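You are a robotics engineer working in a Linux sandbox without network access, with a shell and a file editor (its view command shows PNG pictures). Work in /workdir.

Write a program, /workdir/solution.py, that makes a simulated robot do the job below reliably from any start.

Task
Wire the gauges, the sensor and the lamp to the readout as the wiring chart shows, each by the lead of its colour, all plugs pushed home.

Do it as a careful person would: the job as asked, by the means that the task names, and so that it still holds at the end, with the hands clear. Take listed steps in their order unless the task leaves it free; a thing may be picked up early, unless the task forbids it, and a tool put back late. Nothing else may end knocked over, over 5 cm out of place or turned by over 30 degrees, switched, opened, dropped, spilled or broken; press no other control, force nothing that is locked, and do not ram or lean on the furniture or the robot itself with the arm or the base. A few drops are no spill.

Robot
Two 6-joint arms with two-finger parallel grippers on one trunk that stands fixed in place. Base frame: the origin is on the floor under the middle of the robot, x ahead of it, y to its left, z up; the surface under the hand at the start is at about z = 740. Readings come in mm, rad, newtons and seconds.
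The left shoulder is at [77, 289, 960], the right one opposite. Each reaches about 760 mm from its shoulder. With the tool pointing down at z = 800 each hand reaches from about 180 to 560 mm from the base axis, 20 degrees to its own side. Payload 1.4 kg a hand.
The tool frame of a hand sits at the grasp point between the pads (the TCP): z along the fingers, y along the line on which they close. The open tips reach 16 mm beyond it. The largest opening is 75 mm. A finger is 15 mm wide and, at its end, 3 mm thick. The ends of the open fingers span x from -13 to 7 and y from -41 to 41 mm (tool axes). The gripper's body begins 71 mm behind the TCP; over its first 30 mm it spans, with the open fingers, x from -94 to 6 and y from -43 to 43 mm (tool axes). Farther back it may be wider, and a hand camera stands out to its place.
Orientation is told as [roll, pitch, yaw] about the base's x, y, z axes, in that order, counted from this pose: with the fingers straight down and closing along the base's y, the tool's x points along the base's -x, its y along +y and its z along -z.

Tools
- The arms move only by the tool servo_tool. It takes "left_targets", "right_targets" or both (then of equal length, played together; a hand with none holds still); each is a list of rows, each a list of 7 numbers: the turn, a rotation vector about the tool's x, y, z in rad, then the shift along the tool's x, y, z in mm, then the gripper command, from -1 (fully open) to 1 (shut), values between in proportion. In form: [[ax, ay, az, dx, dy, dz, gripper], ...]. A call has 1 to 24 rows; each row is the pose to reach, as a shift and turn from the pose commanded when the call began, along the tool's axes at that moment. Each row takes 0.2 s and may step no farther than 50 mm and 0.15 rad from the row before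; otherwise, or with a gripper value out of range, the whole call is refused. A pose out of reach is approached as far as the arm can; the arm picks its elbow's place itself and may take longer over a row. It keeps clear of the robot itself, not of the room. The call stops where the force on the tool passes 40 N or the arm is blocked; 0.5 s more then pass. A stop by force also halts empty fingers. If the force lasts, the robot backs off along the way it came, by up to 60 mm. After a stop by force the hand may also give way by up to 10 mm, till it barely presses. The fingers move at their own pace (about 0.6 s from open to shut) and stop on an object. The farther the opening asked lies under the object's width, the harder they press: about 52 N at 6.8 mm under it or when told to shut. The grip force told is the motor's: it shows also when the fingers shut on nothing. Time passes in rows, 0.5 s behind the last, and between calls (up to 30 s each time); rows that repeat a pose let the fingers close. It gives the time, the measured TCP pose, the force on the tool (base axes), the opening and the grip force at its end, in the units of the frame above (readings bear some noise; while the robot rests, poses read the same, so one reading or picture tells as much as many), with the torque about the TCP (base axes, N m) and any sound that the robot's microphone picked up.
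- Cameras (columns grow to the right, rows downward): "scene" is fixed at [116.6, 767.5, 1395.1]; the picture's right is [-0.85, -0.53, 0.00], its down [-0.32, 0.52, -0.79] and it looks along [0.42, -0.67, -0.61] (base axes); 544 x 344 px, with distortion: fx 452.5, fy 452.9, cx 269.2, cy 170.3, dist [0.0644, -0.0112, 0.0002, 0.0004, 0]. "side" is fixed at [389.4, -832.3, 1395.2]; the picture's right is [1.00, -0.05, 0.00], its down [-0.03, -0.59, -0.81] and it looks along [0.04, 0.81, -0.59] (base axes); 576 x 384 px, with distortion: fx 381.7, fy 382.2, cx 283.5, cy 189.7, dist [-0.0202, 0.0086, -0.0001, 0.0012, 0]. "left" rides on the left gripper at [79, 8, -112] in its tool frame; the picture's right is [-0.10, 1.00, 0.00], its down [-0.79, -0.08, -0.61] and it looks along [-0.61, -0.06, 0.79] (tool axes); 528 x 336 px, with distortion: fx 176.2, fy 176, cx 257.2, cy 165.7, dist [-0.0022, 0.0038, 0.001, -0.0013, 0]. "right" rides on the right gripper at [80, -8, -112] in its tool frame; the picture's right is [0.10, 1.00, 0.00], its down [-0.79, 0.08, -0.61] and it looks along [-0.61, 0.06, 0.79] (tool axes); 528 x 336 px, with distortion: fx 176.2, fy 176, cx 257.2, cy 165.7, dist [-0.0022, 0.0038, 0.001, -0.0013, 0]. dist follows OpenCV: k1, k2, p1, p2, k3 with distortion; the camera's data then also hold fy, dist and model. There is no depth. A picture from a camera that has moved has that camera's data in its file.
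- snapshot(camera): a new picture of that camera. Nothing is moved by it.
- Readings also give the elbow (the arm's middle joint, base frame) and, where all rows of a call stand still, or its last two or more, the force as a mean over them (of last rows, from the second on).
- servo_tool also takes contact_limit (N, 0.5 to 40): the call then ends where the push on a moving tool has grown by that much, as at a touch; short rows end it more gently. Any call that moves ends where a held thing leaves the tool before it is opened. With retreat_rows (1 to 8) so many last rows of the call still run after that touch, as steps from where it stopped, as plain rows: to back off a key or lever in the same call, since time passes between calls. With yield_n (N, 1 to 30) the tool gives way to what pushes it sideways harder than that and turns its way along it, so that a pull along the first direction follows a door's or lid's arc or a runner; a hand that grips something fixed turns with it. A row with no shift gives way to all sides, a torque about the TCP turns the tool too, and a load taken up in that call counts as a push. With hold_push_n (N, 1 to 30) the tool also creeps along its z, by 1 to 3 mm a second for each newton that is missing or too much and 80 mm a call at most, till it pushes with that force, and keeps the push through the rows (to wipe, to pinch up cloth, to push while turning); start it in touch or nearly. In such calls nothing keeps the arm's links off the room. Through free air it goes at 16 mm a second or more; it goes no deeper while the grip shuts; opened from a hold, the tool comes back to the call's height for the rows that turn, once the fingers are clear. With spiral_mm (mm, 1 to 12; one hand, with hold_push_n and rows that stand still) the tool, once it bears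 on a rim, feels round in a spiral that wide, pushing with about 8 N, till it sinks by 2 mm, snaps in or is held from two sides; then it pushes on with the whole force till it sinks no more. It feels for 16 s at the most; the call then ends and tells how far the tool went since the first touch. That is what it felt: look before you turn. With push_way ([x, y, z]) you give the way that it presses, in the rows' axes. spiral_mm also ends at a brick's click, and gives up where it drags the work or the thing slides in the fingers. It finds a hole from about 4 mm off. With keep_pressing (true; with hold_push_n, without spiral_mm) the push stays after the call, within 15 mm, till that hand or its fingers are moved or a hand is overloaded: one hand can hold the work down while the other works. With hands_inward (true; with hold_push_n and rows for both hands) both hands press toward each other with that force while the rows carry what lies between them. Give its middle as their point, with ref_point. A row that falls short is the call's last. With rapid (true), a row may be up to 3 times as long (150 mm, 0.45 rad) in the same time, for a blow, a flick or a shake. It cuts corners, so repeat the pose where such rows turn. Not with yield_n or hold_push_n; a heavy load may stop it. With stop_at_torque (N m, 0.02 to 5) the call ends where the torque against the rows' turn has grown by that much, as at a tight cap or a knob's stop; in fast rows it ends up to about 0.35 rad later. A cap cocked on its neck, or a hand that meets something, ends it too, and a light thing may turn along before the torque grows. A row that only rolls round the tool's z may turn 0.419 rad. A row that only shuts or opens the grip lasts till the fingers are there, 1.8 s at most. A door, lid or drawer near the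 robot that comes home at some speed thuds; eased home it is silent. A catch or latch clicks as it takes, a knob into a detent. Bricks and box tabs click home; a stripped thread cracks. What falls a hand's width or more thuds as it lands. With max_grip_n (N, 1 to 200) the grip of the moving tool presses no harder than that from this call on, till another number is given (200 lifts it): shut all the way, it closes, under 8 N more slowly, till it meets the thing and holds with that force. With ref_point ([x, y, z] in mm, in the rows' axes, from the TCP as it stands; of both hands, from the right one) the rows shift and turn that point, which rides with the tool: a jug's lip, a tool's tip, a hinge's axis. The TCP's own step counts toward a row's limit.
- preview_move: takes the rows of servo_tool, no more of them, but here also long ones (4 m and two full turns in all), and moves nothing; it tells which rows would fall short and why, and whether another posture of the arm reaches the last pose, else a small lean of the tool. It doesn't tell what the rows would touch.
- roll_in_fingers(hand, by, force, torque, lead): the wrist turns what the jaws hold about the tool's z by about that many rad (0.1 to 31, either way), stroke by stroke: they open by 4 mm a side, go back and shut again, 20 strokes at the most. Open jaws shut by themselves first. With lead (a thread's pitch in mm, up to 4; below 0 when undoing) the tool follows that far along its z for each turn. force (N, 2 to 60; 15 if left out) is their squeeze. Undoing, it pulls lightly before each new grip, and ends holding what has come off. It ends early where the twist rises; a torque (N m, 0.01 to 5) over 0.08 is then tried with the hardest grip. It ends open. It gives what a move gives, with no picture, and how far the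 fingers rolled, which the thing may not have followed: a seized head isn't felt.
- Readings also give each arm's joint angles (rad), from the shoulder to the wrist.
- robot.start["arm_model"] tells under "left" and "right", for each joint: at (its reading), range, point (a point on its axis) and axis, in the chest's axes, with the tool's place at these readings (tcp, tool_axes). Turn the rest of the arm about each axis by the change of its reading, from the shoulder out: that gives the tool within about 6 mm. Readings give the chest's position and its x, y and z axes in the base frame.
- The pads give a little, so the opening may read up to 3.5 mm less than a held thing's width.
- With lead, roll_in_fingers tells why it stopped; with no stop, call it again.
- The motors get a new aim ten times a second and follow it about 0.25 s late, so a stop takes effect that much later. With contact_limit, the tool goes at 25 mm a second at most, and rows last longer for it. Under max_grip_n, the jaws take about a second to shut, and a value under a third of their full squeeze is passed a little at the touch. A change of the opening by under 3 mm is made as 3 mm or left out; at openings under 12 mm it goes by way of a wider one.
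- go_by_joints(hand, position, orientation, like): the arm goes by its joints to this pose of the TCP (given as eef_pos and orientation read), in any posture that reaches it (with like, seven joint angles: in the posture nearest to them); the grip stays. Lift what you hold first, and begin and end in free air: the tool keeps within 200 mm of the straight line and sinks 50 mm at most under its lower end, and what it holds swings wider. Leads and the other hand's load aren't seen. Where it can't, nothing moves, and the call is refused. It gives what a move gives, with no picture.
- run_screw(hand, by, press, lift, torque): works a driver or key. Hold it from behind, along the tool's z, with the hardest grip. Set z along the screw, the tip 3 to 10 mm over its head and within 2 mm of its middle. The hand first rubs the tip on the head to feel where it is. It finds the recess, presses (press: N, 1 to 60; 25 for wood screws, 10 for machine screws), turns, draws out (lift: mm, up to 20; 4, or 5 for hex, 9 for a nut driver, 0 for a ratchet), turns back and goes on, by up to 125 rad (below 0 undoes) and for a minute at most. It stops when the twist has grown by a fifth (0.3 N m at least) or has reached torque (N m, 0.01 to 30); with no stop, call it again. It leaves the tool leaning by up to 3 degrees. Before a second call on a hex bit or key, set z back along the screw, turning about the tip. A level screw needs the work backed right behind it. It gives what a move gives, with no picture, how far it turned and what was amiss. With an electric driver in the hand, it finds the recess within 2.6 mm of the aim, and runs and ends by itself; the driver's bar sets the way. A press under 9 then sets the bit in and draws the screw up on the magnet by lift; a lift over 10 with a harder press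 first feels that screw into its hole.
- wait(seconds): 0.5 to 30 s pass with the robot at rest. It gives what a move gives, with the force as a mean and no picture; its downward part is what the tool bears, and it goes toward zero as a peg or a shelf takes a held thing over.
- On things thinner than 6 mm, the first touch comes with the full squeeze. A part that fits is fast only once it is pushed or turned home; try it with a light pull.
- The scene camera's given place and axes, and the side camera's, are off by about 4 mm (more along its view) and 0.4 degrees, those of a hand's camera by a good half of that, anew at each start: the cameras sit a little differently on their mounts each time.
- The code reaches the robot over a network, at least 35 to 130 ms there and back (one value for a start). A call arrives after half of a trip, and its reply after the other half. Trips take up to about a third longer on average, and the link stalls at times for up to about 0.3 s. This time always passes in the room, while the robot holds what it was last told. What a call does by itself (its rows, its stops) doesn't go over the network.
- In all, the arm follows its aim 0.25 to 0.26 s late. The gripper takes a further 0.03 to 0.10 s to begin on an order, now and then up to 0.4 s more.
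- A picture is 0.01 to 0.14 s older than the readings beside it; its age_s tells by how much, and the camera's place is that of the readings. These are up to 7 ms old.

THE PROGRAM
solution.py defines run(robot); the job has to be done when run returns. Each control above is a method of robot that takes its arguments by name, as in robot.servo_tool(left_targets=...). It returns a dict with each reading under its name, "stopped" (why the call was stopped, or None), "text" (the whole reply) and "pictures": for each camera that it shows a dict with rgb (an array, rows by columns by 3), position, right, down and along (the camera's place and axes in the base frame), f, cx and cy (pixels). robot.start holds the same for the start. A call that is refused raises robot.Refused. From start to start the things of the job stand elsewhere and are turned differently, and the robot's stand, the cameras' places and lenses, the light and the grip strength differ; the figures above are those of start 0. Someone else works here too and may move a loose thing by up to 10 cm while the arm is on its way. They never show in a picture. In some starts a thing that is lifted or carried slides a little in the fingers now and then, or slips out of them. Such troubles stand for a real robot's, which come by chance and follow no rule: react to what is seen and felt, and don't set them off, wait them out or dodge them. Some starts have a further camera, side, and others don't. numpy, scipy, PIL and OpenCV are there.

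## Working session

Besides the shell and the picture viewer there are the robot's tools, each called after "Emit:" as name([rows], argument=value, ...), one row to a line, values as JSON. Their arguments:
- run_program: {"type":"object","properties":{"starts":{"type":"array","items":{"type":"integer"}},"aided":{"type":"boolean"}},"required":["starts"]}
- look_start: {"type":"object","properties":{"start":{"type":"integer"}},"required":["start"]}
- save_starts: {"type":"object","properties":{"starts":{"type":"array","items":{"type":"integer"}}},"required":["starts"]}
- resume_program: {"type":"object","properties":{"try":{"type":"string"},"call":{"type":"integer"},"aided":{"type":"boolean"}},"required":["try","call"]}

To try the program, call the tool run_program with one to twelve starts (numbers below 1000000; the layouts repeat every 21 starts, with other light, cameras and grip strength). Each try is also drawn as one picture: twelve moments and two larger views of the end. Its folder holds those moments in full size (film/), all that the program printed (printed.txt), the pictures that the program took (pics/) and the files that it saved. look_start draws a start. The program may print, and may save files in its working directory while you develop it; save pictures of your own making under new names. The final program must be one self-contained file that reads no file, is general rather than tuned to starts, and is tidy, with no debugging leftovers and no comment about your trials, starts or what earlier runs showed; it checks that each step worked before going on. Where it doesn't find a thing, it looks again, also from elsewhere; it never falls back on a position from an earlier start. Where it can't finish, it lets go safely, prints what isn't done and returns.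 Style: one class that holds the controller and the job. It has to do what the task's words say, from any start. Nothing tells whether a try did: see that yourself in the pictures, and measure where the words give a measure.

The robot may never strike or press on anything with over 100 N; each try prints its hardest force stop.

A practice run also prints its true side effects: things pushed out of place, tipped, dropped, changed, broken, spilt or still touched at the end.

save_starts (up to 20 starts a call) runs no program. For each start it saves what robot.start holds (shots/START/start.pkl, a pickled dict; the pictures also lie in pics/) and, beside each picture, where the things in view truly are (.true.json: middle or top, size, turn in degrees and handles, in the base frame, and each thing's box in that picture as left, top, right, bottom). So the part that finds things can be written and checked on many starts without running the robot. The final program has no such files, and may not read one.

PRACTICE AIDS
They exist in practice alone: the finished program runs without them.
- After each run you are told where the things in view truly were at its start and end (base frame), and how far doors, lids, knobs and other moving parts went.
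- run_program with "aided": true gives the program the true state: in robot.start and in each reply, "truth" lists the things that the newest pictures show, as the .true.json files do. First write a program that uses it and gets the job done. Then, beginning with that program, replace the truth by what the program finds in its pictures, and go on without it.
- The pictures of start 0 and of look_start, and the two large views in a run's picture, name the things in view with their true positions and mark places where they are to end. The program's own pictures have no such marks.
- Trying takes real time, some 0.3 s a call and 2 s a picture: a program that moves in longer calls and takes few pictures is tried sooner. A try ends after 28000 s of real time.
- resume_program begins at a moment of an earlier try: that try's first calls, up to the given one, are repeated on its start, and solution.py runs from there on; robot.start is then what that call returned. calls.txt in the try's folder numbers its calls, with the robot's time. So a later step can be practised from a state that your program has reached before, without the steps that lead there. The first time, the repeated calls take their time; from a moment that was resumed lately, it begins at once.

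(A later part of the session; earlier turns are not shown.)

```bash
cd /workdir; sed -n 1,360p src/30_job.py
```

```text
# ---------------------------------------------------------------- the robot and its job

class Wiring:
    """The controller and the job.

    The arms' readings are some millimetres and degrees off.  Every picture of the bench from a
    hand's camera gives a fix on that error, and all goals are true poses in the bench frame.
    """

    def __init__(self, robot):
        self.robot, self.reading = robot, robot.start
        start, pictures = robot.start, robot.start["pictures"]
        self.fixed_cameras = [name for name in pictures if name not in HANDS]
        self.to_bench = inverse(locate_bench([View.of(pictures[c]) for c in self.fixed_cameras]))
        chest = self.to_bench @ pose(np.transpose(start["chest axes"]), start["chest position"])
        self.chain = {hand: Chain.of(start["arm_model"][hand], chest) for hand in HANDS}
        self.aim = {hand: self.read(hand) for hand in HANDS}
        self.opening = dict.fromkeys(HANDS, FULL_OPENING)
        self.fixes = {hand: [] for hand in HANDS}
        self.error_model = dict.fromkeys(HANDS)
        self.mounting = {hand: find_mounting([self.in_tool_frame(hand, pictures[hand])])
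                         for hand in HANDS}
        self.held = dict.fromkeys(HANDS)        # the plug's pose in the tool frame
        self.seated = {}                        # socket: colour
        self.maps = {}                          # colour: where on the table it was seen
        self.colour = None                      # of the lead in work
        self.target = None                      # the socket in work
        self.tether = None                      # where that lead leaves its seated plug
        self.loose = []                         # its plugs that lie on the table
        self.leeway = 0                         # how far from home a plug may seem to be
        self.heard = set()

    # ------------------------------------------------------------ where the hands are

    def read(self, hand):
        rotation = Rotation.from_euler("xyz", self.reading[f"{hand}_orientation"]).as_matrix()
        return self.to_bench @ pose(rotation * (-1, 1, -1), self.reading[f"{hand}_eef_pos"])

    def angles(self, hand):
        return np.array(self.reading[f"{hand}_joint angles"])[JOINTS]

    def width(self, hand):
        return self.reading[f"{hand}_gripper_width"]

    def error_causes(self, hand, angles):
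        """How offsets of the joints, the tool and the bench move the tool, each scaled to its size."""
        tool, jacobian = self.chain[hand].jacobian(angles)
        bench = np.eye(6)
        bench[:3, 3:] = np.cross(np.eye(3), tool[:3, 3]).T
        return np.hstack([jacobian * np.radians([0.5, 0.5, 0.7, 2, 2, 2]),
                          np.kron(np.eye(2), tool[:3, :3]) * sizes(3, 1.5),
                          bench * sizes((10, 10, 2), (0.2, 0.2, 1.5))])

    @staticmethod
    def error_link(first, second):
        """The covariance between the errors in two postures, each given as (angles, causes)."""
        distance = np.sum((first[0] - second[0]) ** 2)
        local = np.exp(-distance / 0.8) + 0.2 * np.exp(-distance / 0.03)
        return first[1] @ second[1].T + local * spread(1.5, 0.5)

    def add_fix(self, hand, error, covariance):
        angles, fixes = self.angles(hand), self.fixes[hand]
        for fix in fixes:
            fix[2] += spread(0.4, 0.1) * np.exp(-np.sum((fix[0][0] - angles) ** 2))
        fixes.append([(angles, self.error_causes(hand, angles)), error, covariance])
        del fixes[:-50]
        links = np.block([[self.error_link(a[0], b[0]) + a[2] * (a is b) for b in fixes]
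                          for a in fixes])
        self.error_model[hand] = np.linalg.inv(links)

    def error(self, hand, angles):
        """The nudge from the read pose to the true one in a posture, and its covariance."""
        posture, fixes = (angles, self.error_causes(hand, angles)), self.fixes[hand]
        covariance = self.error_link(posture, posture)
        if not fixes:
            return np.zeros(6), covariance
        links = np.hstack([self.error_link(posture, fix[0]) for fix in fixes])
        gain = links @ self.error_model[hand]
        return gain @ np.concatenate([fix[1] for fix in fixes]), covariance - gain @ links.T

    def where(self, hand):
        return nudge(self.read(hand), self.error(hand, self.angles(hand))[0])

    def posture_for(self, hand, goal):
        """The pose to be read and the joint angles that truly put the tool at the goal, or None."""
        chain = self.chain[hand]
        angles = chain.solve(goal)
        for _ in range(2):
            if angles is None:
                return None
            read = nudge(goal, -self.error(hand, angles)[0])
            angles = chain.solve(read, angles)
        return None if angles is None else (read, angles)

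    def reach(self, hand, goal):
        posture = self.posture_for(hand, goal)
        if posture is None:
            raise Trouble(f"the {hand} hand cannot reach its goal")
        return posture

    def spheres(self, hand):
        spheres = self.chain[hand].spheres(self.angles(hand), self.width(hand))
        spheres[:, :3] = carry(self.where(hand) @ inverse(self.read(hand)), spheres[:, :3])
        return spheres

    # ------------------------------------------------------------ looking

    def in_tool_frame(self, hand, picture):
        return View.of(picture).moved(inverse(self.read(hand)) @ self.to_bench)

    def look(self, hand):
        """A view from the hand's camera at rest, set right by the bench wherever that shows."""
        for _ in range(5):
            before, self.reading = self.read(hand), self.robot.wait(seconds=0.5)
            if np.linalg.norm(difference(self.read(hand), before)[:3]) < 2:
                break
        self.aim[hand] = self.read(hand)
        return self.place(hand, self.robot.snapshot(camera=hand)["pictures"][hand])

    def place(self, hand, picture):
        tool = self.where(hand)
        view = self.in_tool_frame(hand, picture).moved(tool @ shift(self.mounting[hand]))
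        for other in HANDS:
            view.block(self.spheres(other))
        for corners in hand_hulls(self.width(hand)):
            view.cover(carry(tool, corners))
        if self.held[hand] is not None:
            view.block([(*carry(tool @ self.held[hand], (0, 0, z)), 13) for z in (-30, -15, 0, 15)])
        doubt = self.error(hand, self.angles(hand))[1] + spread(1.5, 0.5)
        correction, covariance, backing = register(view, tool[:3, 3], doubt)
        if backing >= 15:
            self.add_fix(hand, difference(correction @ tool, self.read(hand)), 2 * covariance)
            view = view.moved(self.where(hand) @ inverse(tool))
        view.block([(*carry(socket_frame(name), (0, 0, z)), 11) for name in self.seated for z in (-9, -23)])
        return view

    # ------------------------------------------------------------ moving

    def servo(self, hand, poses, pressing=False, **options):
        """Play poses, as they are to be read; tells whether all were played.

        In free air the poses count from where the tool is, so its lag does not add up.
        """
        for first in range(0, len(poses), 24):
            rows = [twist_of(inverse(self.aim[hand]) @ goal)[[3, 4, 5, 0, 1, 2]].tolist()
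                    + [1 - 2 * self.opening[hand] / FULL_OPENING] for goal in poses[first:first + 24]]
            try:
                self.reading = self.robot.servo_tool(**{f"{hand}_targets": rows}, **options)
            except self.robot.Refused as refusal:
                raise Trouble(f"a move was refused ({refusal})") from refusal
            text = self.reading["text"]
            self.heard.update(sound for sound in ("snap", "pop") if sound in text.partition("heard")[2])
            halted = self.reading["stopped"] or "out of reach" in text
            self.aim[hand] = self.read(hand) if halted else poses[first + len(rows) - 1]
            if self.held[hand] is not None and self.width(hand) < THINNEST:
                self.held[hand] = None
                raise Trouble(f"the {self.colour} lead has slipped out")
            if halted:
                return False
        if not pressing:
            self.aim[hand] = self.read(hand)
        return True

    def glide(self, hand, *goals, step=20, **options):
        """Move straight through true poses."""
        poses = [self.aim[hand]]
        for goal in goals:
            poses += between(poses[-1], self.reach(hand, goal)[0], step, 0.1)
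        return self.servo(hand, poses[1:], **options)

    def grip(self, hand, opening, force=200):
        self.opening[hand] = opening
        self.servo(hand, [self.aim[hand]] * 2, pressing=True, max_grip_n=force)

    def obstacles(self):
        boxes = [*HOUSINGS.values(), *FITTINGS, CHART_ROOM]
        for name, (length, half) in product(self.seated, ((32, 8), (46, 3))):
            x, y, z = SOCKETS[name]
            boxes.append((x - length, x, y - half, y + half, z + half) if name in DEVICE_SOCKETS
                         else (x - half, x + half, y - half, y + half, z + length))
        low, high = box_limits(boxes)
        shelf = carry(self.to_bench, np.reshape(SHELF, (3, 2)).T)
        return np.vstack([low, shelf[0]]), np.vstack([high, shelf[1]])

    def clearance(self, hand, angles, opening, held=None):
        """How far the arm in this posture, with what it holds, keeps off everything that stands."""
        chain = self.chain[hand]
        read = chain.links(angles)[0]
        tool = nudge(read, self.error(hand, angles)[0])
        spheres = chain.spheres(angles, opening)
        spheres[:, :3] = carry(tool @ inverse(read), spheres[:, :3])
        over_table = (spheres[:, 2] - spheres[:, 3])[spheres[:, 3] > 7].min()
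        if held is not None:
            plug = carry(tool @ held, [(0, 0, -9), (0, 0, 9), (0, 0, 26)])
            spheres = np.vstack([spheres, np.c_[plug, (9, 9, 3)]])
        return min(over_table, (box_distance(spheres[:, :3], *self.obstacles()) - spheres[:, 3]).min())

    def room(self, hand, goals, opening):
        """The least clearance (mm) or joint slack (degrees) at these poses; -1 if out of reach."""
        least = np.inf
        for goal in goals:
            posture = self.posture_for(hand, goal)
            if posture is None:
                return -1
            least = min(least, self.chain[hand].slack(posture[1]),
                        self.clearance(hand, posture[1], opening))
            if least < 0:
                break
        return least

    def spare_lead(self, tool, held):
        """How much farther the tool could take a held lead from its seated end."""
        if self.tether is None:
            return np.inf
        tail = tool[:3, 3] - 40 * (tool @ held)[:3, 2]
        return LEAD_SPAN - np.linalg.norm(held[:3, 3]) - np.linalg.norm(tail - self.tether)

    def travel(self, hand, goal, via=()):
        """Rise, swing over by way of those poses `via` that are in reach, and come down to the goal."""
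        chain, here, held = self.chain[hand], self.where(hand), self.held[hand]
        opening = self.opening[hand] if held is None else 16
        best = (-np.inf, None, None)
        for height, back in ((100, 0), (100, 40), (150, 0), (150, 60), (70, 30), (230, 0), (230, 60),
                             (250, 130)):
            raised = [shift(*back * unit(chain.points[0, :2] - p[:2, 3]), max(0, height - p[2, 3])) @ p
                      for p in (here, *via, goal)]
            stops = [self.posture_for(hand, p) for p in (*raised, goal)]
            if any(stops[k] is None for k in (0, -2, -1)):
                continue
            over = [stops[0][1]]
            for _, angles in filter(None, stops[1:-1]):
                over += list(np.linspace(over[-1], angles,
                                         2 + int(np.abs(angles - over[-1]).max() / 0.1)))[1:]
            ends = [chain.solve(p, stop[1])
                    for stop, end in ((stops[0], self.read(hand)), (stops[-2], stops[-1][0]))
                    for p in between(stop[0], end, 20, 1)[:-1]]
            if any(angles is None for angles in ends):
                continue
            way = [chain.links(angles)[0] for angles in over]
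            room = min([self.clearance(hand, angles, opening, held) - 15 for angles in over]
                       + [self.clearance(hand, angles, opening) for angles in ends])
            if held is not None and self.tether is not None:
                spare = [self.spare_lead(p, held) for p in (self.read(hand), stops[-1][0], *way)]
                room = min(room, min(spare) - min(0, min(spare[:2]) - 15))
            if room > best[0]:
                best = (room, way, stops)
            if room > 0:
                break
        room, way, stops = best
        if room < -12:
            raise Trouble(f"the {hand} hand finds no free way")
        poses = [self.aim[hand]]
        for waypoint in (stops[0][0], *way[1:-1], stops[-2][0], stops[-1][0]):
            poses += between(poses[-1], waypoint, 35, 0.14)
        if not self.servo(hand, poses[1:]):
            raise Trouble(f"the {hand} hand was stopped on its way")

    def bring(self, hand, goal):
        """Carry a lead to the goal, round the instruments so that it hooks on none of them."""
        here, side = self.where(hand), SIDE[hand]
        x, y = here[:2, 3]
        via = []
        if self.tether is not None:
            return self.travel(hand, goal)
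        if x > DEVICE_SOCKETS["lamp"][0]:
            y = side * max(side * y, OUTSIDE)
            via.append(shift(0, y - here[1, 3], 0) @ here)
        if x > LANE:
            via.append(pose(goal[:3, :3], (LANE, y, 0)))
        if goal[0, 3] > LANE and abs(goal[1, 3]) < OUTSIDE - 50:
            via.append(pose(goal[:3, :3], (LANE, goal[1, 3], 0)))
        self.travel(hand, goal, via)

    def bear(self, hand, goals, point, force):
        """Command true poses, and as much more as the soft arm gives to a push at the point."""
        chain, poses = self.chain[hand], [self.aim[hand]]
        for goal in goals:
            angles = self.reach(hand, goal)[1]
            torques = chain.jacobian(angles)[1].T @ np.r_[force, np.cross(point - goal[:3, 3], force)]
            poses += between(poses[-1], chain.links(angles + (1 + FLEX) * torques / STIFFNESS)[0], 20, 0.1)
        return self.servo(hand, poses[1:], pressing=True)

    # ------------------------------------------------------------ finding the leads

    def chart_table(self, view):
        """Enter what the view shows of the table into the maps of the leads."""
        grid, pixels, seen = table_map(view, LEAD_RADIUS, MAP_STEP)
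        seen &= np.linalg.norm(grid - view.eye, axis=-1) < 3.2 * view.eye[2]
        for colour in PIN_LENGTH:
            marks = sample(likeness(view.rgb, colour).astype(np.float32), pixels) * seen
            if colour == "black":
                marks *= long_marks(marks > 0.3, 50 / MAP_STEP)
            self.maps[colour] = np.where(seen, marks, self.maps[colour])

    def gaps(self, unknown, plugs=()):
        """A map of the distance to the other leads and to these plugs.

        `unknown` tells whether what was not seen counts as taken.
        """
        others = np.max([marks for colour, marks in self.maps.items() if colour != self.colour], 0)
        free = np.uint8(np.nan_to_num(others, nan=unknown) < 0.35)
        for plug in plugs:
            cv2.line(free, *map_places(carry(plug, [(0, 0, 22), (0, 0, -70)])).astype(int).tolist(), 0, 6)
        return MAP_STEP * cv2.distanceTransform(free, cv2.DIST_L2, 3)

    def survey(self, hand, first):
        """Look over the hand's side of the table for loose plugs, pausing after each look."""
        self.maps = {name: np.full(MAP_SHAPE, np.nan, np.float32) for name in PIN_LENGTH}
        for x, y, z, heading, tilt in np.roll(VIEWPOINTS, -first, 0):
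            goal = tool_pose((x, SIDE[hand] * y, z), SIDE[hand] * heading, tilt)
            if self.room(hand, [goal], GRASP_OPENING) < 5:
                continue
            self.opening[hand] = GRASP_OPENING
            self.travel(hand, goal)
            view = self.look(hand)
            self.chart_table(view)
            for _, plug in find_plugs(view, self.colour):
                if all(apart(plug, other) > 20 for other in self.loose):
                    self.loose.append(plug)
            yield

    # ------------------------------------------------------------ taking a plug

    @staticmethod
    def grasp_pose(plug, tilt, yaw):
        """The tool's pose on a lying plug; with no yaw, the camera is on the side of the lead."""
        tool = tool_pose((0, 0, 0), heading_of(plug) + yaw, tilt)
        across = carry(plug, (0, 0, -6)) - carry(tool, GRIP_POINT)
        return shift(*across[:2], plug[2, 3] - 6 - carry(tool, FINGERTIPS)[:, 2].min()) @ tool

    def plan_grasp(self, hand, plug, ways, margin=3):
        """The first of these ways that has room, or None."""
        for way in ways:
            tool = self.grasp_pose(plug, *way)
            outward = shift(*3 * margin * unit(tool[:2, 3] - self.chain[hand].points[0, :2]), HOVER)
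            if (self.room(hand, [tool, shift(0, 0, HOVER) @ tool], GRASP_OPENING) > margin
                    and self.posture_for(hand, outward @ tool)):
                return way
        return None

    def pick(self, hand, plug, way):
        """Come down on a lying plug, looking again on the way, and lift it."""
        colour = self.colour
        self.opening[hand] = GRASP_OPENING
        self.travel(hand, shift(0, 0, HOVER) @ self.grasp_pose(plug, *way))
        view = self.look(hand)
        near = [other for _, other in find_plugs(view, colour, plug[:2, 3], 26)]
        found = [other for other in near if other[:3, 2] @ plug[:3, 2] > 0.8]
        if not found:
            raise Trouble(f"the {colour} plug is not where it was", near)
        guesses = plug_guesses(view, min(found, key=lambda other: apart(plug, other)),
                               self.error(hand, self.angles(hand))[1][2, 2])
        for height in (30, 17, 0, None):
            for k, (plug, doubt, score) in enumerate(guesses):
                plug, doubt, share = fit_plug(view, colour, plug, doubt + spread(0.6, 1))
                guesses[k] = (plug, doubt, score + share)
            plug = unrolled(max(guesses, key=lambda guess: guess[2])[0])
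            if height is None:
                break
            tool = self.grasp_pose(plug, *way)
```

```bash
cd /workdir; sed -n 360,700p src/30_job.py; cat src/40_run.py
```

```text
            tool = self.grasp_pose(plug, *way)
            if self.room(hand, [tool], GRASP_OPENING) < -1:
                raise Trouble(f"there is no room round the {colour} plug")
            self.glide(hand, shift(0, 0, height) @ tool, step=10)
            view = self.look(hand)
        held = inverse(self.where(hand)) @ plug
        self.grip(hand, 0)
        if not self.holds_plug(hand):
            raise Trouble(f"the fingers missed the {colour} plug")
        self.held[hand] = squared(held)
        self.glide(hand, shift(0, 0, 45) @ tool)

    def holds_plug(self, hand):
        return PLUG_WIDTHS[0] < self.width(hand) < PLUG_WIDTHS[1]

    def pinch(self, hand, plug, spot, way):
        """Take a lead by its cable, at a spot that is given like a lying plug."""
        self.opening[hand] = GRASP_OPENING + 0.3 * abs(wrap(2 * way[1]) / 2)
        self.travel(hand, shift(0, 0, HOVER) @ self.grasp_pose(spot, *way))
        for height in (25, 10):
            view = self.look(hand)
            tint = likeness(view.rgb, self.colour).astype(np.float32)
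            score, spot = find_cable(lambda points: sample(tint, view.project(points)), spot, 16)
            if score < 0.3:
                raise Trouble(f"the {self.colour} lead is not where it was")
            tool = self.grasp_pose(spot, *way)
            self.glide(hand, shift(0, 0, height) @ tool, step=10)
        for height in range(4, -17, -3):
            self.glide(hand, shift(0, 0, height) @ tool, pressing=True)
            if self.where(hand)[2, 3] - tool[2, 3] > height + 2.2:
                break
        self.grip(hand, 0)
        if not THINNEST < self.width(hand) < 7:
            raise Trouble(f"the fingers missed the {self.colour} lead")
        ahead = lying_plug(*tool[:2, 3], heading_of(tool) - 180 * (abs(way[1]) > 90))
        self.held[hand] = squared(inverse(tool) @ ahead
                                  @ shift(0, 0, apart(plug, spot)))
        self.glide(hand, shift(0, 0, 20) @ tool)

    def plan_rest(self, hand):
        """The tool's pose to lay the held plug in a free place, where it can be taken from behind."""
        gaps, held, side = self.gaps(1, self.loose), self.held[hand], SIDE[hand]
        now, shoulder = self.where(hand), self.chain[hand].points[0]
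        flip = 180 * (pin_angle(held) > 45)
        slope = np.radians(0 if flip else max(0, pin_angle(held) + 42))
        laid = (shift(min(0, 5 - 30 * np.sin(slope)), 0, 0) @ turn([0, slope, 0])
                @ turn([0, 0, np.radians(flip)]) @ inverse(held))
        options = []
        for x, y, roll in product(range(-40, 141, 20), range(160, 461, 20), range(-90, 91, 15)):
            place = np.array([x, side * y])
            plug = lying_plug(*place, bearing(place - shoulder[:2]) + roll)
            tool = plug @ laid
            free = at_places(gaps, carry(plug, [(0, 0, z) for z in (-40, -20, 0, 20)]))
            ahead, bend = carry(plug, [(0, 0, 50), (0, 0, -150)])
            cost = (4 * max(0, 32 - free[1:].min()) + max(0, 15 - free[0])
                    + 0.3 * abs(wrap(heading_of(tool) - heading_of(now)))
                    + 0.15 * np.linalg.norm((x, y) - REST)
                    + 0.5 * max(0, abs(wrap(side * heading_of(plug) - 15)) - 20)
                    + 1.5 * max(0, 50 - box_distance(ahead, *box_limits(HOUSINGS.values())))
                    + max(0, TABLE[0] + 20 - bend[0]) + 3 * max(0, 45 - self.spare_lead(tool, held)))
            if abs(wrap(roll + flip)) <= 105:
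                options.append((cost, plug))
        for _, plug in sorted(options, key=lambda option: option[0])[:400]:
            tools = (self.grasp_pose(plug, 15 if flip else 40, 0), plug @ laid)
            if self.room(hand, [*tools, *(shift(0, 0, 90) @ tool for tool in tools)], 60) > 8:
                return plug @ laid
        raise Trouble(f"there is no place to lay the {self.colour} plug")

    def put_down(self, hand):
        tool = self.plan_rest(hand)
        self.bring(hand, shift(0, 0, 30) @ tool)
        self.look(hand)
        self.glide(hand, shift(0, 0, 1) @ tool, step=10)
        self.let_go(hand, GRASP_OPENING)
        self.glide(hand, shift(0, 0, 40) @ tool)

    def let_go(self, hand, opening):
        self.held[hand] = None
        self.grip(hand, opening)

    def options(self, hand):
        """What can be done with the loose plugs, the best first, as (ready, action, arguments).

        A lead keeps its bend.  It is first taken by the plug from which it bends outward, so that
        the other one comes to lie on the open table.
        """
        gaps, marks = self.gaps(0), np.nan_to_num(self.maps[self.colour])
        fit = FOR_DEVICE if self.target in DEVICE_SOCKETS else FOR_READOUT
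        leads = [(plug, trace_cable(marks, plug)) for plug in self.loose]
        inward = [self.tether is None and SIDE[hand] * bend_of(plug, spots + self.loose) < 0
                  for plug, spots in leads]
        for wrong in (False, True):
            chosen = [lead for lead, flag in zip(leads, inward) if flag == wrong]
            for ways, (plug, _) in product((fit, FROM_BEHIND, FROM_AHEAD), chosen):
                way = self.plan_grasp(hand, plug, ways)
                if way:
                    yield ways is fit and not wrong, self.pick, (plug, way)
            for margin, (plug, spots) in product((10, 2), chosen):
                for spot in spots:
                    way = (at_places(gaps, spot[:3, 3]) > 12
                           and self.plan_grasp(hand, spot, CABLE_WAYS, margin))
                    if way:
                        yield False, self.pinch, (plug, spot, way)
                        break

    def fetch(self, hand, failures):
        """Take a loose plug from behind, or else lay it better; tells which was done.

        After failures, it looks from elsewhere and passes over the options that seemed best.
        """
        for _ in self.survey(hand, failures // 2):
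            ready, *_ = next(self.options(hand), [False])
            if ready or len(self.loose) >= (2 if self.tether is None else 1):
                break
        skip = (failures + 1) // 3
        options = list(islice(self.options(hand), skip + 1))
        if not options:
            raise Trouble(f"no {self.colour} plug is found within reach")
        ready, action, arguments = options[skip % len(options)]
        self.loose = [plug for plug in self.loose if plug is not arguments[0]]
        action(hand, *arguments)
        if not ready:
            self.put_down(hand)
        return ready

    # ------------------------------------------------------------ plugging in

    def check_held(self, hand):
        """Measure the plug's pose in the fingers anew; gives the line of sight to it."""
        view = self.look(hand).moved(inverse(self.where(hand)))
        if not self.holds_plug(hand):
            raise Trouble(f"the {self.colour} plug has slipped out")
        held, clear = find_held(view, self.colour, self.held[hand], self.width(hand))
        if clear > 2:
            self.held[hand] = held
        return unit((held[:3, 3] - view.eye) * (1, 0, 1))

    def room_to_plug(self, hand, socket):
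        tools = [socket @ shift(0, 0, z) @ inverse(self.held[hand]) for z in (-16, -55)]
        return np.clip(self.room(hand, tools, RELEASE_OPENING), -1, 10)

    def plan_socket(self, hand, name):
        """The socket's frame, turned about its axis and leant a little to give the arm room."""
        headings = np.arange(-195, 111, 5) if name in READOUT_SOCKETS else np.zeros(1)
        for lean in (0, 3, -3):
            frames = [turn([0, 0, np.radians(SIDE[hand] * heading)]) @ pose(socket_frame(name)[:3, :3])
                      for heading in headings]
            frames = [shift(SOCKETS[name]) @ frame @ turn([0, np.radians(lean), 0]) for frame in frames]
            rooms = np.array([self.room_to_plug(hand, frame) for frame in frames])
            rating = rooms + np.convolve(rooms, np.ones(5) / 5)[2:-2] - 9 * (headings < -90)
            if rooms.max() > ROOM_TO_PLUG:
                return frames[np.argmax(np.where(rooms > ROOM_TO_PLUG, rating, -np.inf))]
        raise Trouble(f"there is no room for the {hand} hand at socket {name}")

    def pin_goal(self, hand, socket, place):
        """The tool's pose that has the pin's tip at a place in the socket's frame."""
        return socket @ shift(place) @ inverse(self.held[hand] @ pin_tip(self.colour))

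    def pin_place(self, hand, socket):
        tool = nudge(self.where(hand), FLEX * difference(self.read(hand), self.aim[hand]))
        return (inverse(socket) @ tool @ self.held[hand] @ pin_tip(self.colour))[:3, 3]

    def press(self, hand, socket, spot, force, rocking=0):
        """Push the pin on at a spot, rocking it round the socket's mouth; gives its depth."""
        depth = max(self.pin_place(hand, socket)[2], -1) + 1.2 * np.sign(force + 0.1)
        around = np.linspace(0, 2 * np.pi, 6, endpoint=False) if rocking else []
        leans = [(rocking * np.cos(a), rocking * np.sin(a), 0) for a in around] + [(0, 0, 0)]
        self.bear(hand, [self.pin_goal(hand, socket @ turn(lean), (*spot, depth)) for lean in leans],
                  socket[:3, 3], force * socket[:3, 2])
        return self.pin_place(hand, socket)[2]

    def probe(self, hand, socket, spot):
        """How deep the pin goes at this spot under a light push."""
        for depth in (-8, -4):
            self.glide(hand, self.pin_goal(hand, socket, (*spot, depth)))
        for force in (0, 2):
            depth = self.press(hand, socket, spot, force)
        for _ in range(8):
            before, depth = depth, self.press(hand, socket, spot, 4)
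            if depth < before + 0.7:
                break
        return self.press(hand, socket, spot, 6)

    def back_off(self, hand, socket, depth):
        """Take the push off the pin and draw it back to this depth."""
        place = (*self.pin_place(hand, socket)[:2], depth)
        self.bear(hand, [self.pin_goal(hand, socket, place)], socket[:3, 3], np.zeros(3))

    def approach(self, hand, socket):
        """Bring the pin before the socket; at the readout, so that the slack stays behind."""
        goal = self.pin_goal(hand, socket, (0, 0, -30))
        offsets = (55, 40, 25) if self.target in READOUT_SOCKETS else ()
        for start in (shift(x, 0, 0) @ goal for x in offsets):
            if self.room(hand, [start, *between(start, goal, 20, 1)], 16) > 8:
                self.bring(hand, start)
                return self.glide(hand, goal)
        return self.bring(hand, goal)

    def line_up(self, hand, socket):
        """See where the plug sits in the fingers, and feel how far off the housing's face is.

        Tells whether both agree and leave the hand room.
        """
        self.check_held(hand)
        self.glide(hand, self.pin_goal(hand, socket, (0, 0, -14)))
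        sight = self.check_held(hand)
        short = self.probe(hand, socket, BESIDE)
        self.back_off(hand, socket, min(short, 8) - 6)
        if abs(short) > 9:
            return False
        self.held[hand] = squared(shift(-short * sight / (sight @ self.held[hand][:3, 2]))
                                  @ self.held[hand])
        return self.room_to_plug(hand, socket) > 0.5

    def push_home(self, hand, socket, spot):
        """Push harder and harder while the pin goes in; gives the depth that it keeps."""
        for force in PUSHES:
            depth = self.press(hand, socket, spot, force, ROCKING)
            if "snap" in self.heard or self.reading["stopped"] or not 1.5 + force / 20 < depth < 22:
                break
        if "snap" in self.heard:
            self.press(hand, socket, spot, 20, ROCKING / 2)
            self.press(hand, socket, spot, 6, ROCKING / 2)
        return self.press(hand, socket, spot, 0)

    def draw_out(self, hand, socket, spot):
        for force in (2, 5, *PUSHES):
            if self.press(hand, socket, spot, -force, ROCKING) < 0:
                break
        self.heard.clear()

    def sweep(self, hand, socket):
        """Wipe cables from round a socket of the readout over its edge, with the pin."""
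        down = shift(0, 8 * SIDE[hand], 0) @ self.pin_goal(hand, socket, (0, 0, 0))
        for end in (24, 18, 12):
            stroke = [shift(x, 0, z) @ down for x, z in ((-22, 20), (-22, 0), (end, 0), (end, 30))]
            if self.room(hand, stroke, 16) > 0:
                self.glide(hand, *stroke, step=6)
                break

    def seat(self, hand, socket):
        """Feel for the socket and push the plug in; tells whether it is home, else it is out again.

        A plug that snaps but springs back has a cable under it.
        """
        for spot in SEARCH:
            if self.probe(hand, socket, spot) > 1.2:
                spot = self.pin_place(hand, socket)[:2]
                self.heard.discard("snap")
                depth = self.push_home(hand, socket, spot)
                if "snap" in self.heard and depth > PIN_LENGTH[self.colour] - self.leeway:
                    return True
                if "snap" in self.heard or depth > 4:
                    self.leeway += 0.5
                    self.draw_out(hand, socket, spot)
                    self.back_off(hand, socket, -20)
                    if self.target in READOUT_SOCKETS:
                        self.sweep(hand, socket)
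                    break
            self.back_off(hand, socket, -6)
        return False

    def insert(self, hand):
        """Put the held plug into the socket in work and let go."""
        for _ in range(3):
            socket = self.plan_socket(hand, self.target)
            self.approach(hand, socket)
            if self.line_up(hand, socket) and self.seat(hand, socket):
                break
            self.glide(hand, self.pin_goal(hand, socket, (0, 0, -30)))
        else:
            raise Trouble(f"the {self.colour} plug did not go home")
        self.let_go(hand, RELEASE_OPENING)
        self.seated[self.target] = self.colour
        self.glide(hand, shift(0, 0, 15) @ self.where(hand) @ shift(0, 0, -30))

    # ------------------------------------------------------------ the job

    def connect(self, hand):
        """Put a loose plug of the lead in work into the socket in work."""
        failures, self.leeway, self.loose = 0, 2, []
        for _ in range(ATTEMPTS):
            try:
                if self.fetch(hand, failures):
                    return self.insert(hand)
                failures, self.loose = 0, []
            except Trouble as trouble:
                print(f"Trying again: {trouble}.")
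                failures = 0 if self.held[hand] is not None else failures + 1
                self.recover(hand)
                self.loose = trouble.plugs

    def recover(self, hand):
        """Lay down whatever the hand still holds, and lift the hand clear."""
        with suppress(Trouble):
            if self.held[hand] is not None:
                self.put_down(hand)
        if self.opening[hand] == 0:
            self.let_go(hand, GRASP_OPENING)

    def park(self, hand):
        self.opening[hand] = GRASP_OPENING
        for _ in range(3):
            with suppress(Trouble):
                return self.travel(hand, tool_pose((-60, SIDE[hand] * 420, 200), SIDE[hand] * 10))
            with suppress(Trouble):
                self.glide(hand, shift(0, 0, 30) @ self.where(hand))

    def wire_lead(self, hand, colour, *ends):
        self.colour = colour
        for self.target, other in (ends, ends[::-1]):
            self.tether = carry(socket_frame(other), (0, 0, -44)) if other in self.seated else None
            if self.target not in self.seated and (other in self.seated or other in READOUT_SOCKETS):
                self.connect(hand)

    def wire(self):
        for hand in HANDS:
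            self.look(hand)
            self.park(hand)
        for hand in HANDS:
            for lead in WIRING[hand]:
                self.wire_lead(hand, *lead)
            self.park(hand)
        empty = [name for name in SOCKETS if name not in self.seated]
        print(f"Not done: no plug is in at {', '.join(empty)}." if empty else "All plugs are home.")


def run(robot):
    Wiring(robot).wire()
```

```bash
cd /workdir; cat harness.py; cat lay.py; cat t21.py; cat solution.py
```

```text
"""Development wrapper: logs, overlays, states for resuming."""
import inspect, re, pickle, os, glob, numpy as np, cv2, time
import wiring
from wiring import *
import builtins
LOG=[None]
def print(*a):
    if LOG[0] is None: builtins.print(*a)
    else: builtins.print(*a,file=LOG[0],flush=True)
wiring.print=print
np.set_printoptions(precision=1,suppress=True,linewidth=220)
LAST={}
def tap(name):
    f=getattr(wiring,name)
    def g(*a,**k): LAST[name]=r=f(*a,**k); return r
    setattr(wiring,name,g)
for n in ('register','find_held','find_plugs','find_cable'): tap(n)
def overlay(view,k=2,extra=(),edges=True):
    im=cv2.resize((255*(view.rgb/255)**.75).astype(np.uint8),None,fx=k,fy=k,interpolation=cv2.INTER_CUBIC)
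    def dots(P,c):
        for u in (view.project(P)+.5)*k-.5:
            if np.isfinite(u).all() and abs(u).max()<5000: cv2.circle(im,tuple(int(round(x*16)) for x in u),12,c,-1,cv2.LINE_AA,4)
    if edges:
        P=bench_edges(view)[0]
        if len(P): dots(P,(255,0,255))
        dots(np.array([p for p in SOCKETS.values() if (p-view.eye)@view.frame[:3,2]>20]).reshape(-1,3),(0,255,0))
    for plug in extra:
        dots(carry(plug,box_outline(np.zeros(3),PLUG_HALF,PLUG_ROUNDING,carry(inverse(plug),view.eye),3)[0]),(0,255,255)); dots(carry(plug,[(0,0,z) for z in (18,22,26,30)]),(255,255,0))
    return im
class Spy:
    def __init__(s,robot,job): s._r=robot; s._j=job; s.start=robot.start; s.Refused=robot.Refused; s.n=0; s.truth=None
    def __getattr__(s,name):
        f=getattr(s._r,name)
        def call(**kw):
            r=f(**kw); s.n+=1; s.truth=r.get('truth')
            m=re.search(r'heard[^\n]*',r['text'])
            if m: print('   SOUND',s.n,m[0][:70])
            if r.get('stopped'): print('   STOP',s.n,r['stopped'])
            elif 'out of reach' in r['text']: print('   REACH',s.n)
            s._j.watch()
            return r
        return call
def lie(p): return '%s h%.0f'%(p[:2,3].round(),heading_of(p))
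def hd(p): return '%s a%.0f'%(p[[0,2],3],pin_angle(p))
class Dev(Wiring):
    def __init__(s,robot,state=None):
        spy=Spy(robot,s); s.k=0; LOG[0]=open('log.txt','w')
        if state:
            s.__dict__.update(pickle.load(open(glob.glob(f'/workdir/runs/{state[0]}*/state_{state[1]}.pkl')[0],'rb'))); s.robot=spy; spy.n=s.calls
        else: super().__init__(spy); pickle.dump(robot.start,open('start.pkl','wb'))
    def mark(s,name):
        s.calls=s.robot.n
        if name.endswith('held') and os.path.exists(f'state_{name}.pkl'): name+=str(s.calls)
        print('MARK',name,'call',s.calls,'t',s.reading['t'],'look',s.k)
        d={k:v for k,v in s.__dict__.items() if k not in('robot','last','raw')}; d['reading']={k:v for k,v in s.reading.items() if k!='pictures'}
        pickle.dump(d,open(f'state_{name}.pkl','wb'))
    def place(s,hand,picture):
        tool=s.where(hand); view=super().place(hand,picture); c,_,backing=LAST['register']; corr=difference(c@tool,tool)
        s.k+=1; s.last=view
        print(f'  look {s.k} {hand} call {s.robot.n} backing',round(backing),'corr',corr[:3],np.degrees(corr[3:]),s.versus(hand))
        v=replace(view,rgb=view.rgb.astype(np.uint8),blocked=view.blocked.astype(np.uint8))
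        pickle.dump(dict(view=v,raw={k:x for k,x in picture.items() if k!='rgb'},reading={k:x for k,x in s.reading.items() if k!='pictures'},hand=hand,tool=s.where(hand),read=s.read(hand),held=s.held[hand],truth=s.truth(),colour=s.colour,mount=s.mounting[hand],width=s.width(hand),seated=dict(s.seated)),open(f'look_{s.k:03d}.pkl','wb'))
        return view
    def truth(s):
        if not s.robot.truth: return []
        O=pickle.load(open('/workdir/O.pkl','rb'))[int(os.getcwd().split('start')[-1].split('_')[0])%21]
        return [(t['name'],np.array(t['centre'])-(*O[:2],740),t['yaw'],t['tilt']) for t in s.robot.truth if t['name'].endswith('plug')]
    def versus(s,hand):
        T=s.truth()
        if not T or s.held[hand] is None: return ''
        P=s.where(hand)@s.held[hand]; t=min(T,key=lambda t:np.linalg.norm(t[1]-P[:3,3]))
        mid=(PIN_LENGTH[t[0].split()[0]]-12)/2
        return 'T-e %s tilt %d/%.0f'%((carry(inverse(P),t[1])-(0,0,mid)).round(1),t[3],np.degrees(np.arccos(abs(P[2,2]))))
    def survey(s,hand,first):
        for _ in super().survey(hand,first):
            print('  survey',s.k,*['%.2f %s;'%(c,lie(p)) for c,p in LAST['find_plugs']]); yield
    def pick(s,hand,plug,way):
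        print('  PICK',lie(plug),way); super().pick(hand,plug,way); print('  held',s.k,'w',s.width(hand),hd(s.held[hand]),s.versus(hand))
    def pinch(s,hand,plug,spot,way):
        print('  PINCH',lie(plug),'at',lie(spot),way); super().pinch(hand,plug,spot,way); print('  held',s.k,'w',s.width(hand))
    def plan_rest(s,hand):
        t=super().plan_rest(hand); print('  REST',lie(t@s.held[hand])); return t
    def check_held(s,hand,*a):
        r=super().check_held(hand,*a); print('  check',s.k,'clear %.1f w'%LAST['find_held'][1],s.width(hand),hd(LAST['find_held'][0]),s.versus(hand)); return r
    def plan_socket(s,hand,name):
        s.mark(f'{name}_held'); f=super().plan_socket(hand,name); print('  socket',name,'heading %.0f'%heading_of(f),'lean %.0f'%np.degrees(np.arccos(min(1,f[:3,2]@socket_frame(name)[:3,2])))); return f
    def grip(s,hand,opening,*a):
        super().grip(hand,opening,*a)
        if opening==0: print('  grip w',s.width(hand))
    def watch(s):
        T=s.truth(); W=s.__dict__.setdefault('watched',{})
        for name,c in s.seated.items():
            fr=socket_frame(name); C=[t for t in T if t[0].startswith(c)]
            if not C: continue
            t=min(C,key=lambda t:np.linalg.norm(t[1]-carry(fr,(0,0,-16))))
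            p=np.r_[carry(inverse(fr),t[1])+(0,0,16-(PIN_LENGTH[c]-12)/2),t[3]/3]
            if np.linalg.norm(p[:3])>60: continue
            if name not in W or np.abs(W[name]-p).max()>1.2:
                W[name]=p; print('  WATCH',s.robot.n,name,p[:3].round(),t[3],[f.function for f in inspect.stack(0)[3:9] if f.filename.endswith('wiring.py')])
    def line_up(s,hand,socket):
        r=super().line_up(hand,socket); print('  lined',r,hd(s.held[hand]),s.versus(hand)); return r
    def approach(s,hand,socket):
        s.via=None; super().approach(hand,socket)
        if s.target in READOUT_SOCKETS: print('  via %.0f'%(s.via[0,3]-s.where(hand)[0,3]))
    def bring(s,hand,goal):
        s.via=goal; super().bring(hand,goal)
    def insert(s,hand):
        super().insert(hand); s.mark(f'{s.target}_done')
    def seat(s,hand,socket):
        s.heard.discard('snap'); r=super().seat(hand,socket); s.heard.discard('snap'); return r
    def let_go(s,hand,opening):
        if opening==RELEASE_OPENING and getattr(s,'target',None): s.seated[s.target]=s.colour; s.watch()
        super().let_go(hand,opening)
    def press(s,hand,socket,spot,force,*a):
        r=super().press(hand,socket,spot,force,*a)
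        T=[t for t in s.truth() if t[0].startswith(s.colour)]; tr=''
        if T:
            t=min(T,key=lambda t:np.linalg.norm(t[1]-socket[:3,3])); tr='true %s %d'%((carry(inverse(socket),t[1])+(0,0,16+PIN_LENGTH[s.colour]-(PIN_LENGTH[s.colour]-12)/2)).round(),t[3])
        if abs(force)>4 or 'snap' in s.heard: print('  press',force,s.pin_place(hand,socket).round(1),'F',(s.reading[hand+'_ft_force']@socket[:3,:3]).round(),'snap' in s.reading['text'],tr)
        return r
def pivoted(held,angle):
    P=np.array([-5,0,2.5]); return shift(P)@turn([0,np.radians(angle-pin_angle(held)),0])@shift(-P)@held
def getlook(run,k):
    d=pickle.load(open(glob.glob(f'/workdir/runs/{run}*/look_{k:03d}.pkl')[0],'rb')); v=d['view']; d['view']=replace(v,rgb=v.rgb.astype(np.float32),blocked=v.blocked.astype(np.float32))
    for c in hand_hulls(d['width']): d['view'].cover(carry(d['tool'],c))
    return d
from t21 import *
from t52 import things
def layout(s):
    T=things(s); out={}
    for c in PIN_LENGTH:
        L=[t for t in T if t['name']==c+' lead']; P=[t for t in T if t['name']==c+' plug']
        if not L: continue
        C=np.array(L[0]['corners'])[:,:2]-O[s][:2]; plugs=[]
        for t in P:
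            p=np.array(t['centre'][:2])-O[s][:2]; e=C[np.argmin(np.linalg.norm(C-p,axis=1))]
            h=bearing(p-e) if np.linalg.norm(p-e)<30 else -90*np.sign(p[1])
            plugs.append(lying_plug(*p,h))
        out[c]=plugs
    return out
def cable(a,b,L=330):
    p0,p3=carry(a,(0,0,-28))[:2],carry(b,(0,0,-28))[:2]; t=np.linspace(0,1,60)[:,None]
    for k in range(20,400,5):
        p1,p2=p0-k*a[:2,2],p3-k*b[:2,2]; C=(1-t)**3*p0+3*t*(1-t)**2*p1+3*t*t*(1-t)*p2+t**3*p3
        if np.linalg.norm(np.diff(C,axis=0),axis=1).sum()>L: break
    return C
import sys,pickle; from harness import *
O=pickle.load(open('O.pkl','rb'))
def job(s):
    st=pickle.load(open(f'shots/{s}/start.pkl','rb'))
    j=Wiring.__new__(Wiring); j.to_bench=shift(-O[s][0],-O[s][1],-740)
    chest=j.to_bench@pose(np.transpose(st["chest axes"]),st["chest position"])
    j.chain={h:Chain.of(st['arm_model'][h],chest) for h in HANDS}; j.fixes={h:[] for h in HANDS}; j.seated={}; return j
if __name__=='__main__':
  j=job(0); print(np.degrees(j.chain['left'].limits))
  plug=lying_plug(0,0,180); tool=j.grasp_pose(plug,-30,180); held=squared(inverse(tool)@plug@turn([0,0,np.pi])); print(held)
  for s in range(21):
    j=job(s); out=[]
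    for c,dev,ch in WIRING:
        hand='left' if DEVICE_SOCKETS[dev][1]>0 else 'right'
        r={h:j.room(hand,[tool_pose(SOCKETS[ch],h)@shift(0,0,z)@inverse(held) for z in (-16,-75)],26) for h in range(-50,51,10)}
        ok=[h for h in r if r[h]>3]
        out.append(f"{ch}:{min(ok) if ok else '-'}..{max(ok) if ok else '-'}({max(r.values()):.0f})")
        j.seated[dev]=c; j.seated[ch]=c
    print(s,np.round(O[s][:2]),*out)
def restore(run,mark):
    j=Dev.__new__(Dev); j.__dict__.update(pickle.load(open(glob.glob(f'runs/{run}*/state_{mark}.pkl')[0],'rb'))); return j
import sys; sys.path.insert(0,'/workdir')
from harness import *
def other(s,hand):
    O=pickle.load(open('/workdir/O.pkl','rb'))[int(os.getcwd().split('start')[-1].split('_')[0])%21]
    T=[t for t in s.truth() if t[0].startswith(s.colour)]; me=s.where(hand)[:3,3]
    if len(T)<2: return 'unseen'
    t=max(T,key=lambda t:np.linalg.norm(t[1]-me))
    C=[np.array(x['corners'])-(*O[:2],740) for x in s.robot.truth if x['name']==s.colour+' lead']
    h=''
    if C:
        c=min(C[0],key=lambda c:np.linalg.norm(c-t[1])); d=t[1]-c
        if np.linalg.norm(d)<30: h='h%.0f'%bearing(d)
        h+=' minx %.0f top %.0f'%(C[0][:,0].min(),C[0][:,2].max())
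    return f'{t[1].round()} tilt {t[3]} {h}'
def snap(s,label,cam):
    p=s.robot.snapshot(camera=cam)['pictures'][cam]; cv2.imwrite(f'x_{label}.png',p['rgb'][...,::-1])
def run(robot):
    s=Dev(robot)
    for hand in HANDS:
        s.look(hand); s.park(hand)
    n=0
    for hand,colour,devs in (('left','red',('micrometer','height gauge')),('right','blue',('ring gauge','lamp'))):
        sd=SIDE[hand]; s.colour=colour; s.target=devs[0]; last=None
        cam='side' if hand=='right' and 'side' in s.fixed_cameras else 'scene'
        for rnd in range(2):
          try:
            s.loose=[]
            for _ in s.survey(hand,0):
                if len(s.loose)>1: break
            o=None
            for ways in (FOR_DEVICE,FROM_BEHIND):
                for plug in s.loose:
                    w=(last is None or apart(plug,last)>50) and s.plan_grasp(hand,plug,ways)
                    if w and not o: o=(plug,w)
            if not o: print('none'); continue
            print('BEND outward',SIDE[hand]*bend_of(o[0],s.loose))
            s.pick(hand,*o); tilt=o[1][0]
            for k,(dev,x0,out) in enumerate(((0,150,300),(0,80,300),(1,150,270),(1,200,250),(1,110,230))):
                y=SOCKETS[devs[dev]][1]
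                try:
                    s.travel(hand,tool_pose((x0,y+sd*out,400),0,50))
                    if k==0: snap(s,f'{colour}{rnd}top',cam)
                    for _ in range(3 if k<2 else 1):
                        s.robot.wait(seconds=0.5); print('  hang',s.where(hand)[:3,3].round(),other(s,hand))
                    s.glide(hand,tool_pose((x0,y+sd*out,310),0,50),tool_pose((LANE,y,100),0,tilt),tool_pose((110,y,35),0,tilt),step=25)
                    snap(s,f'{colour}{rnd}{k}',cam)
                    print('LAID',colour,rnd,k,(x0,y+sd*out),other(s,hand))
                    s.glide(hand,tool_pose((LANE,y,120),0,tilt),step=35)
                except Trouble as t: print('T',t)
            tool=lying_plug(90,sd*230,0)@inverse(s.held[hand]); s.glide(hand,shift(0,0,50)@tool,shift(0,0,2)@tool); s.let_go(hand,30); s.glide(hand,shift(0,0,50)@tool); last=tool
          except Trouble as t: print('T',t); s.recover(hand)
        s.park(hand)
```

View /workdir/start0/pics/000_scene.png

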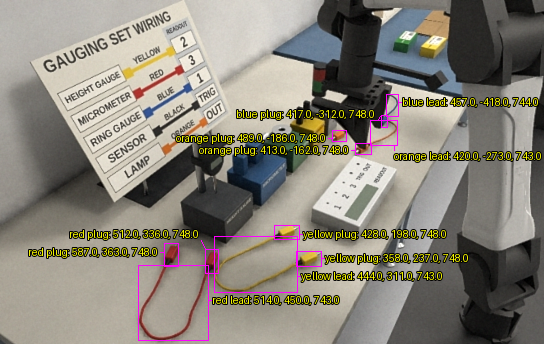

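```bash
cd /workdir; cat t52.py; cat t56.py; cat t57.py; cat lg2.py; cat sheet.py; cat t30.py; cat t51.py
```

```text
import json,glob,pickle,numpy as np,cv2
from wiring import *
O=pickle.load(open('O.pkl','rb'))
COL={'red':(0,0,255),'yellow':(0,200,220),'blue':(255,60,0),'black':(0,0,0),'orange':(0,130,255)}
def things(s):
    T={}
    for f in glob.glob(f'shots/{s}/pics/*.true.json'):
        d=json.load(open(f))
        for t in d['things']:
            T[(t['name'],tuple(t['centre']) if 'centre' in t else 0)]=t
    return list(T.values())
if __name__=='__main__':
  ims=[]
  for s in range(21):
    k=0.3; im=np.full((int(720*k),int(1300*k),3),255,np.uint8)
    def P(x,y): return (int((650-y)*k),int((600-x)*k))
    cv2.rectangle(im,P(TABLE[0],TABLE[2]),P(TABLE[1],TABLE[3]),(200,200,200),1)
    for b in HOUSINGS.values(): cv2.rectangle(im,P(b[0],b[2]),P(b[1],b[3]),(120,120,120),-1)
    for t in things(s):
        c=t['name'].split()[0]
        if t['name'].endswith('plug'):
            p=np.array(t['centre'][:2])-O[s][:2]; cv2.circle(im,P(*p),3,COL[c],-1)
            a=np.radians(t['yaw']); d=29*np.array([np.cos(a),np.sin(a)]); cv2.line(im,P(*(p-d)),P(*(p+d)),COL[c],2)
        if t['name'].endswith('lead'):
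            cv2.polylines(im,[np.array([P(*(np.array(q[:2])-O[s][:2])) for q in t['corners']])],True,COL[c],1)
    for sd in (1,-1):
        c=np.array([77,sd*289])-O[s][:2]; cv2.circle(im,P(*c),int(600*k),(0,180,0),1)
    cv2.putText(im,str(s),(5,20),0,.7,(0,0,0),2)
    ims.append(im)
  ims+= [np.zeros_like(im)]*3
  cv2.imwrite('v/a.png',np.vstack([np.hstack(ims[i:i+4]) for i in range(0,24,4)]))
from lay import *
ASKEW=[(t,y) for y in (-25,25,-45,45) for t in (20,35,45)]
CW=[(tilt, yaw) for yaw in (0, 180, 25, -25, 155, -155, 50, -50, 130, -130) for tilt in (20, 30, 8,42)]
for s in range(21):
    j=job(s); L=layout(s); out=[]
    for hand in HANDS:
      for c,dev,ch in WIRING[hand]:
        r=[]
        for p in L.get(c,[]):
            w=None
            for ways in (FOR_DEVICE,FROM_BEHIND,FROM_AHEAD,ASKEW):
                w=w or j.plan_grasp(hand,p,ways)
            r.append('%s'%('%d/%d'%w if w else '--'))
        if all(x=='--' or not x.endswith(('/0','/180')) for x in r) and len(L.get(c,[]))==2:
            C=cable(*L[c]); cs=[]
            for k in range(3,57,4):
                spot=lying_plug(*C[k],bearing(C[k-1]-C[k+1])); w=j.plan_grasp(hand,spot,CW,10)
                if w: cs.append('%d:%d/%d'%(k,*w))
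            r.append('['+' '.join(cs)+']')
        out.append(c[:3]+' '+' '.join(r)+' |')
    print(s,*out)
from lay import *
j=job(0); sh=j.chain['right'].points[0]; 
for tilt in (0,20,30,40,45,50):
  out=[]
  for yaw in (0,30,45,60,90):
    for z in (0,65):
      best=0
      for r in range(480,760,5):
        spot=lying_plug(*(sh[:2]+r*np.array([np.cos(-.4),np.sin(-.4)])),np.degrees(-.4)+yaw); t=shift(0,0,z)@j.grasp_pose(spot,tilt,0)
        p=j.posture_for('right',t)
        if p: best=r; cl=j.clearance('right',p[1],30)
      out.append(f'{best}' if z else f'y{yaw}: {best}({cl:.0f})')
  print(tilt,*out)
for s in (1,3,6,10,15,17,18,19,20):
    j=job(s); L=layout(s)
    for hand,c in (('right','black'),('left','red')):
        sh=j.chain[hand].points[0][:2]; P=L[c]
        if min(np.linalg.norm(p[:2,3]-sh) for p in P)<520: continue
        C=cable(*P) if len(P)==2 else P[0][None,:2,3]
        print(s,c,[(round(np.linalg.norm(p[:2,3]-sh)),round(wrap(heading_of(p)-bearing(p[:2,3]-sh))),p[:2,3].round().tolist()) for p in P],'cable min',np.linalg.norm(C-sh,axis=1).min().round())
import sys,glob,re
for run in sys.argv[1:]:
  for f in sorted(glob.glob(f'/workdir/runs/{run}*/log.txt')):
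    print('==',f.split('/')[-2]); out=[]
    for l in open(f):
        l=l.rstrip().replace('[0. 0.] share 0.00','').replace('pitch 0.0 roll 0.0 share 0.00','').replace(' share 0.00','')
        l=re.sub(r' \(the readings are from after.*','',l); l=re.sub(r'\s+',' ',l).strip().replace('[ ','[').replace(' ]',']').replace('. ',' ').replace('.]',']')
        if l.startswith(('look','down','cable','pinched')): continue
        if l.startswith('table') and out and out[-1].startswith('table'): out.pop()
        if l.startswith(('press','pivot')):
            l=l.replace(' False','').replace(' True','!').replace('true ','T')
            if out and out[-1][:5]==l[:5]: out[-1]+=' |'+l[5:]; continue
        out.append(l)
    print('\n'.join(out))
import sys; from harness import *; import util
run=sys.argv[1]; ks=[int(x) for x in sys.argv[2].split(',')]; k=float(sys.argv[3]) if len(sys.argv)>3 else 1.5; crop=int(sys.argv[4]) if len(sys.argv)>4 else 0
ims=[]
for n in ks:
    d=getlook(run,n); ex=[] if d['held'] is None else [d['tool']@d['held']]
    im=overlay(d['view'],k,ex if len(sys.argv)<6 else [],len(sys.argv)<6)
    if crop: im=im[int((160-crop)*k):int((160+crop)*k),int((257-crop)*k):int((257+crop)*k)]
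    ims.append(util.lab(im[::-1,::-1],n))
util.save('a',util.grid(ims,max(1,min(len(ims),1600//ims[0].shape[1]))))
import sys; from harness import *
for run in sys.argv[1:]:
    print(run); last={}
    fs=sorted(glob.glob(f'runs/{run}*/look_*.pkl'))
    for f in fs:
        d=pickle.load(open(f,'rb'))
        for name,c in d['seated'].items():
            fr=socket_frame(name)
            T=[t for t in d['truth'] if t[0].startswith(c)]
            if not T: continue
            t=min(T,key=lambda t:np.linalg.norm(t[1]-carry(fr,(0,0,-16))))
            p=carry(inverse(fr),t[1])+(0,0,16-(PIN_LENGTH[c]-12)/2)
            if np.linalg.norm(p)>60: continue
            key=(tuple(np.round(p)),)
            if name not in last or np.abs(last[name]-p).max()>1.2:
                print(' ',f[-7:-4],d['hand'],name,c,p.round(1),'tilt',t[3]); last[name]=p
import sys; from harness import *
# history of loose plugs of leads not in work
for run in sys.argv[1:]:
    print(run); last={}
    for f in sorted(glob.glob(f'runs/{run}*/look_*.pkl')):
        d=pickle.load(open(f,'rb'))
        for c in PIN_LENGTH:
            if c==d['colour']: last.pop(c,None); continue
            for t in d['truth']:
                if not t[0].startswith(c): continue
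                L=last.setdefault(c,[])
                if all(np.linalg.norm(t[1]-p)>12 for p in L):
                    if len(L)>=2: print(' ',f[-7:-4],'work',d['colour'],'held' if d['held'] is not None else '', c,t[1].round(),t[2],t[3])
                    L.append(t[1])
```

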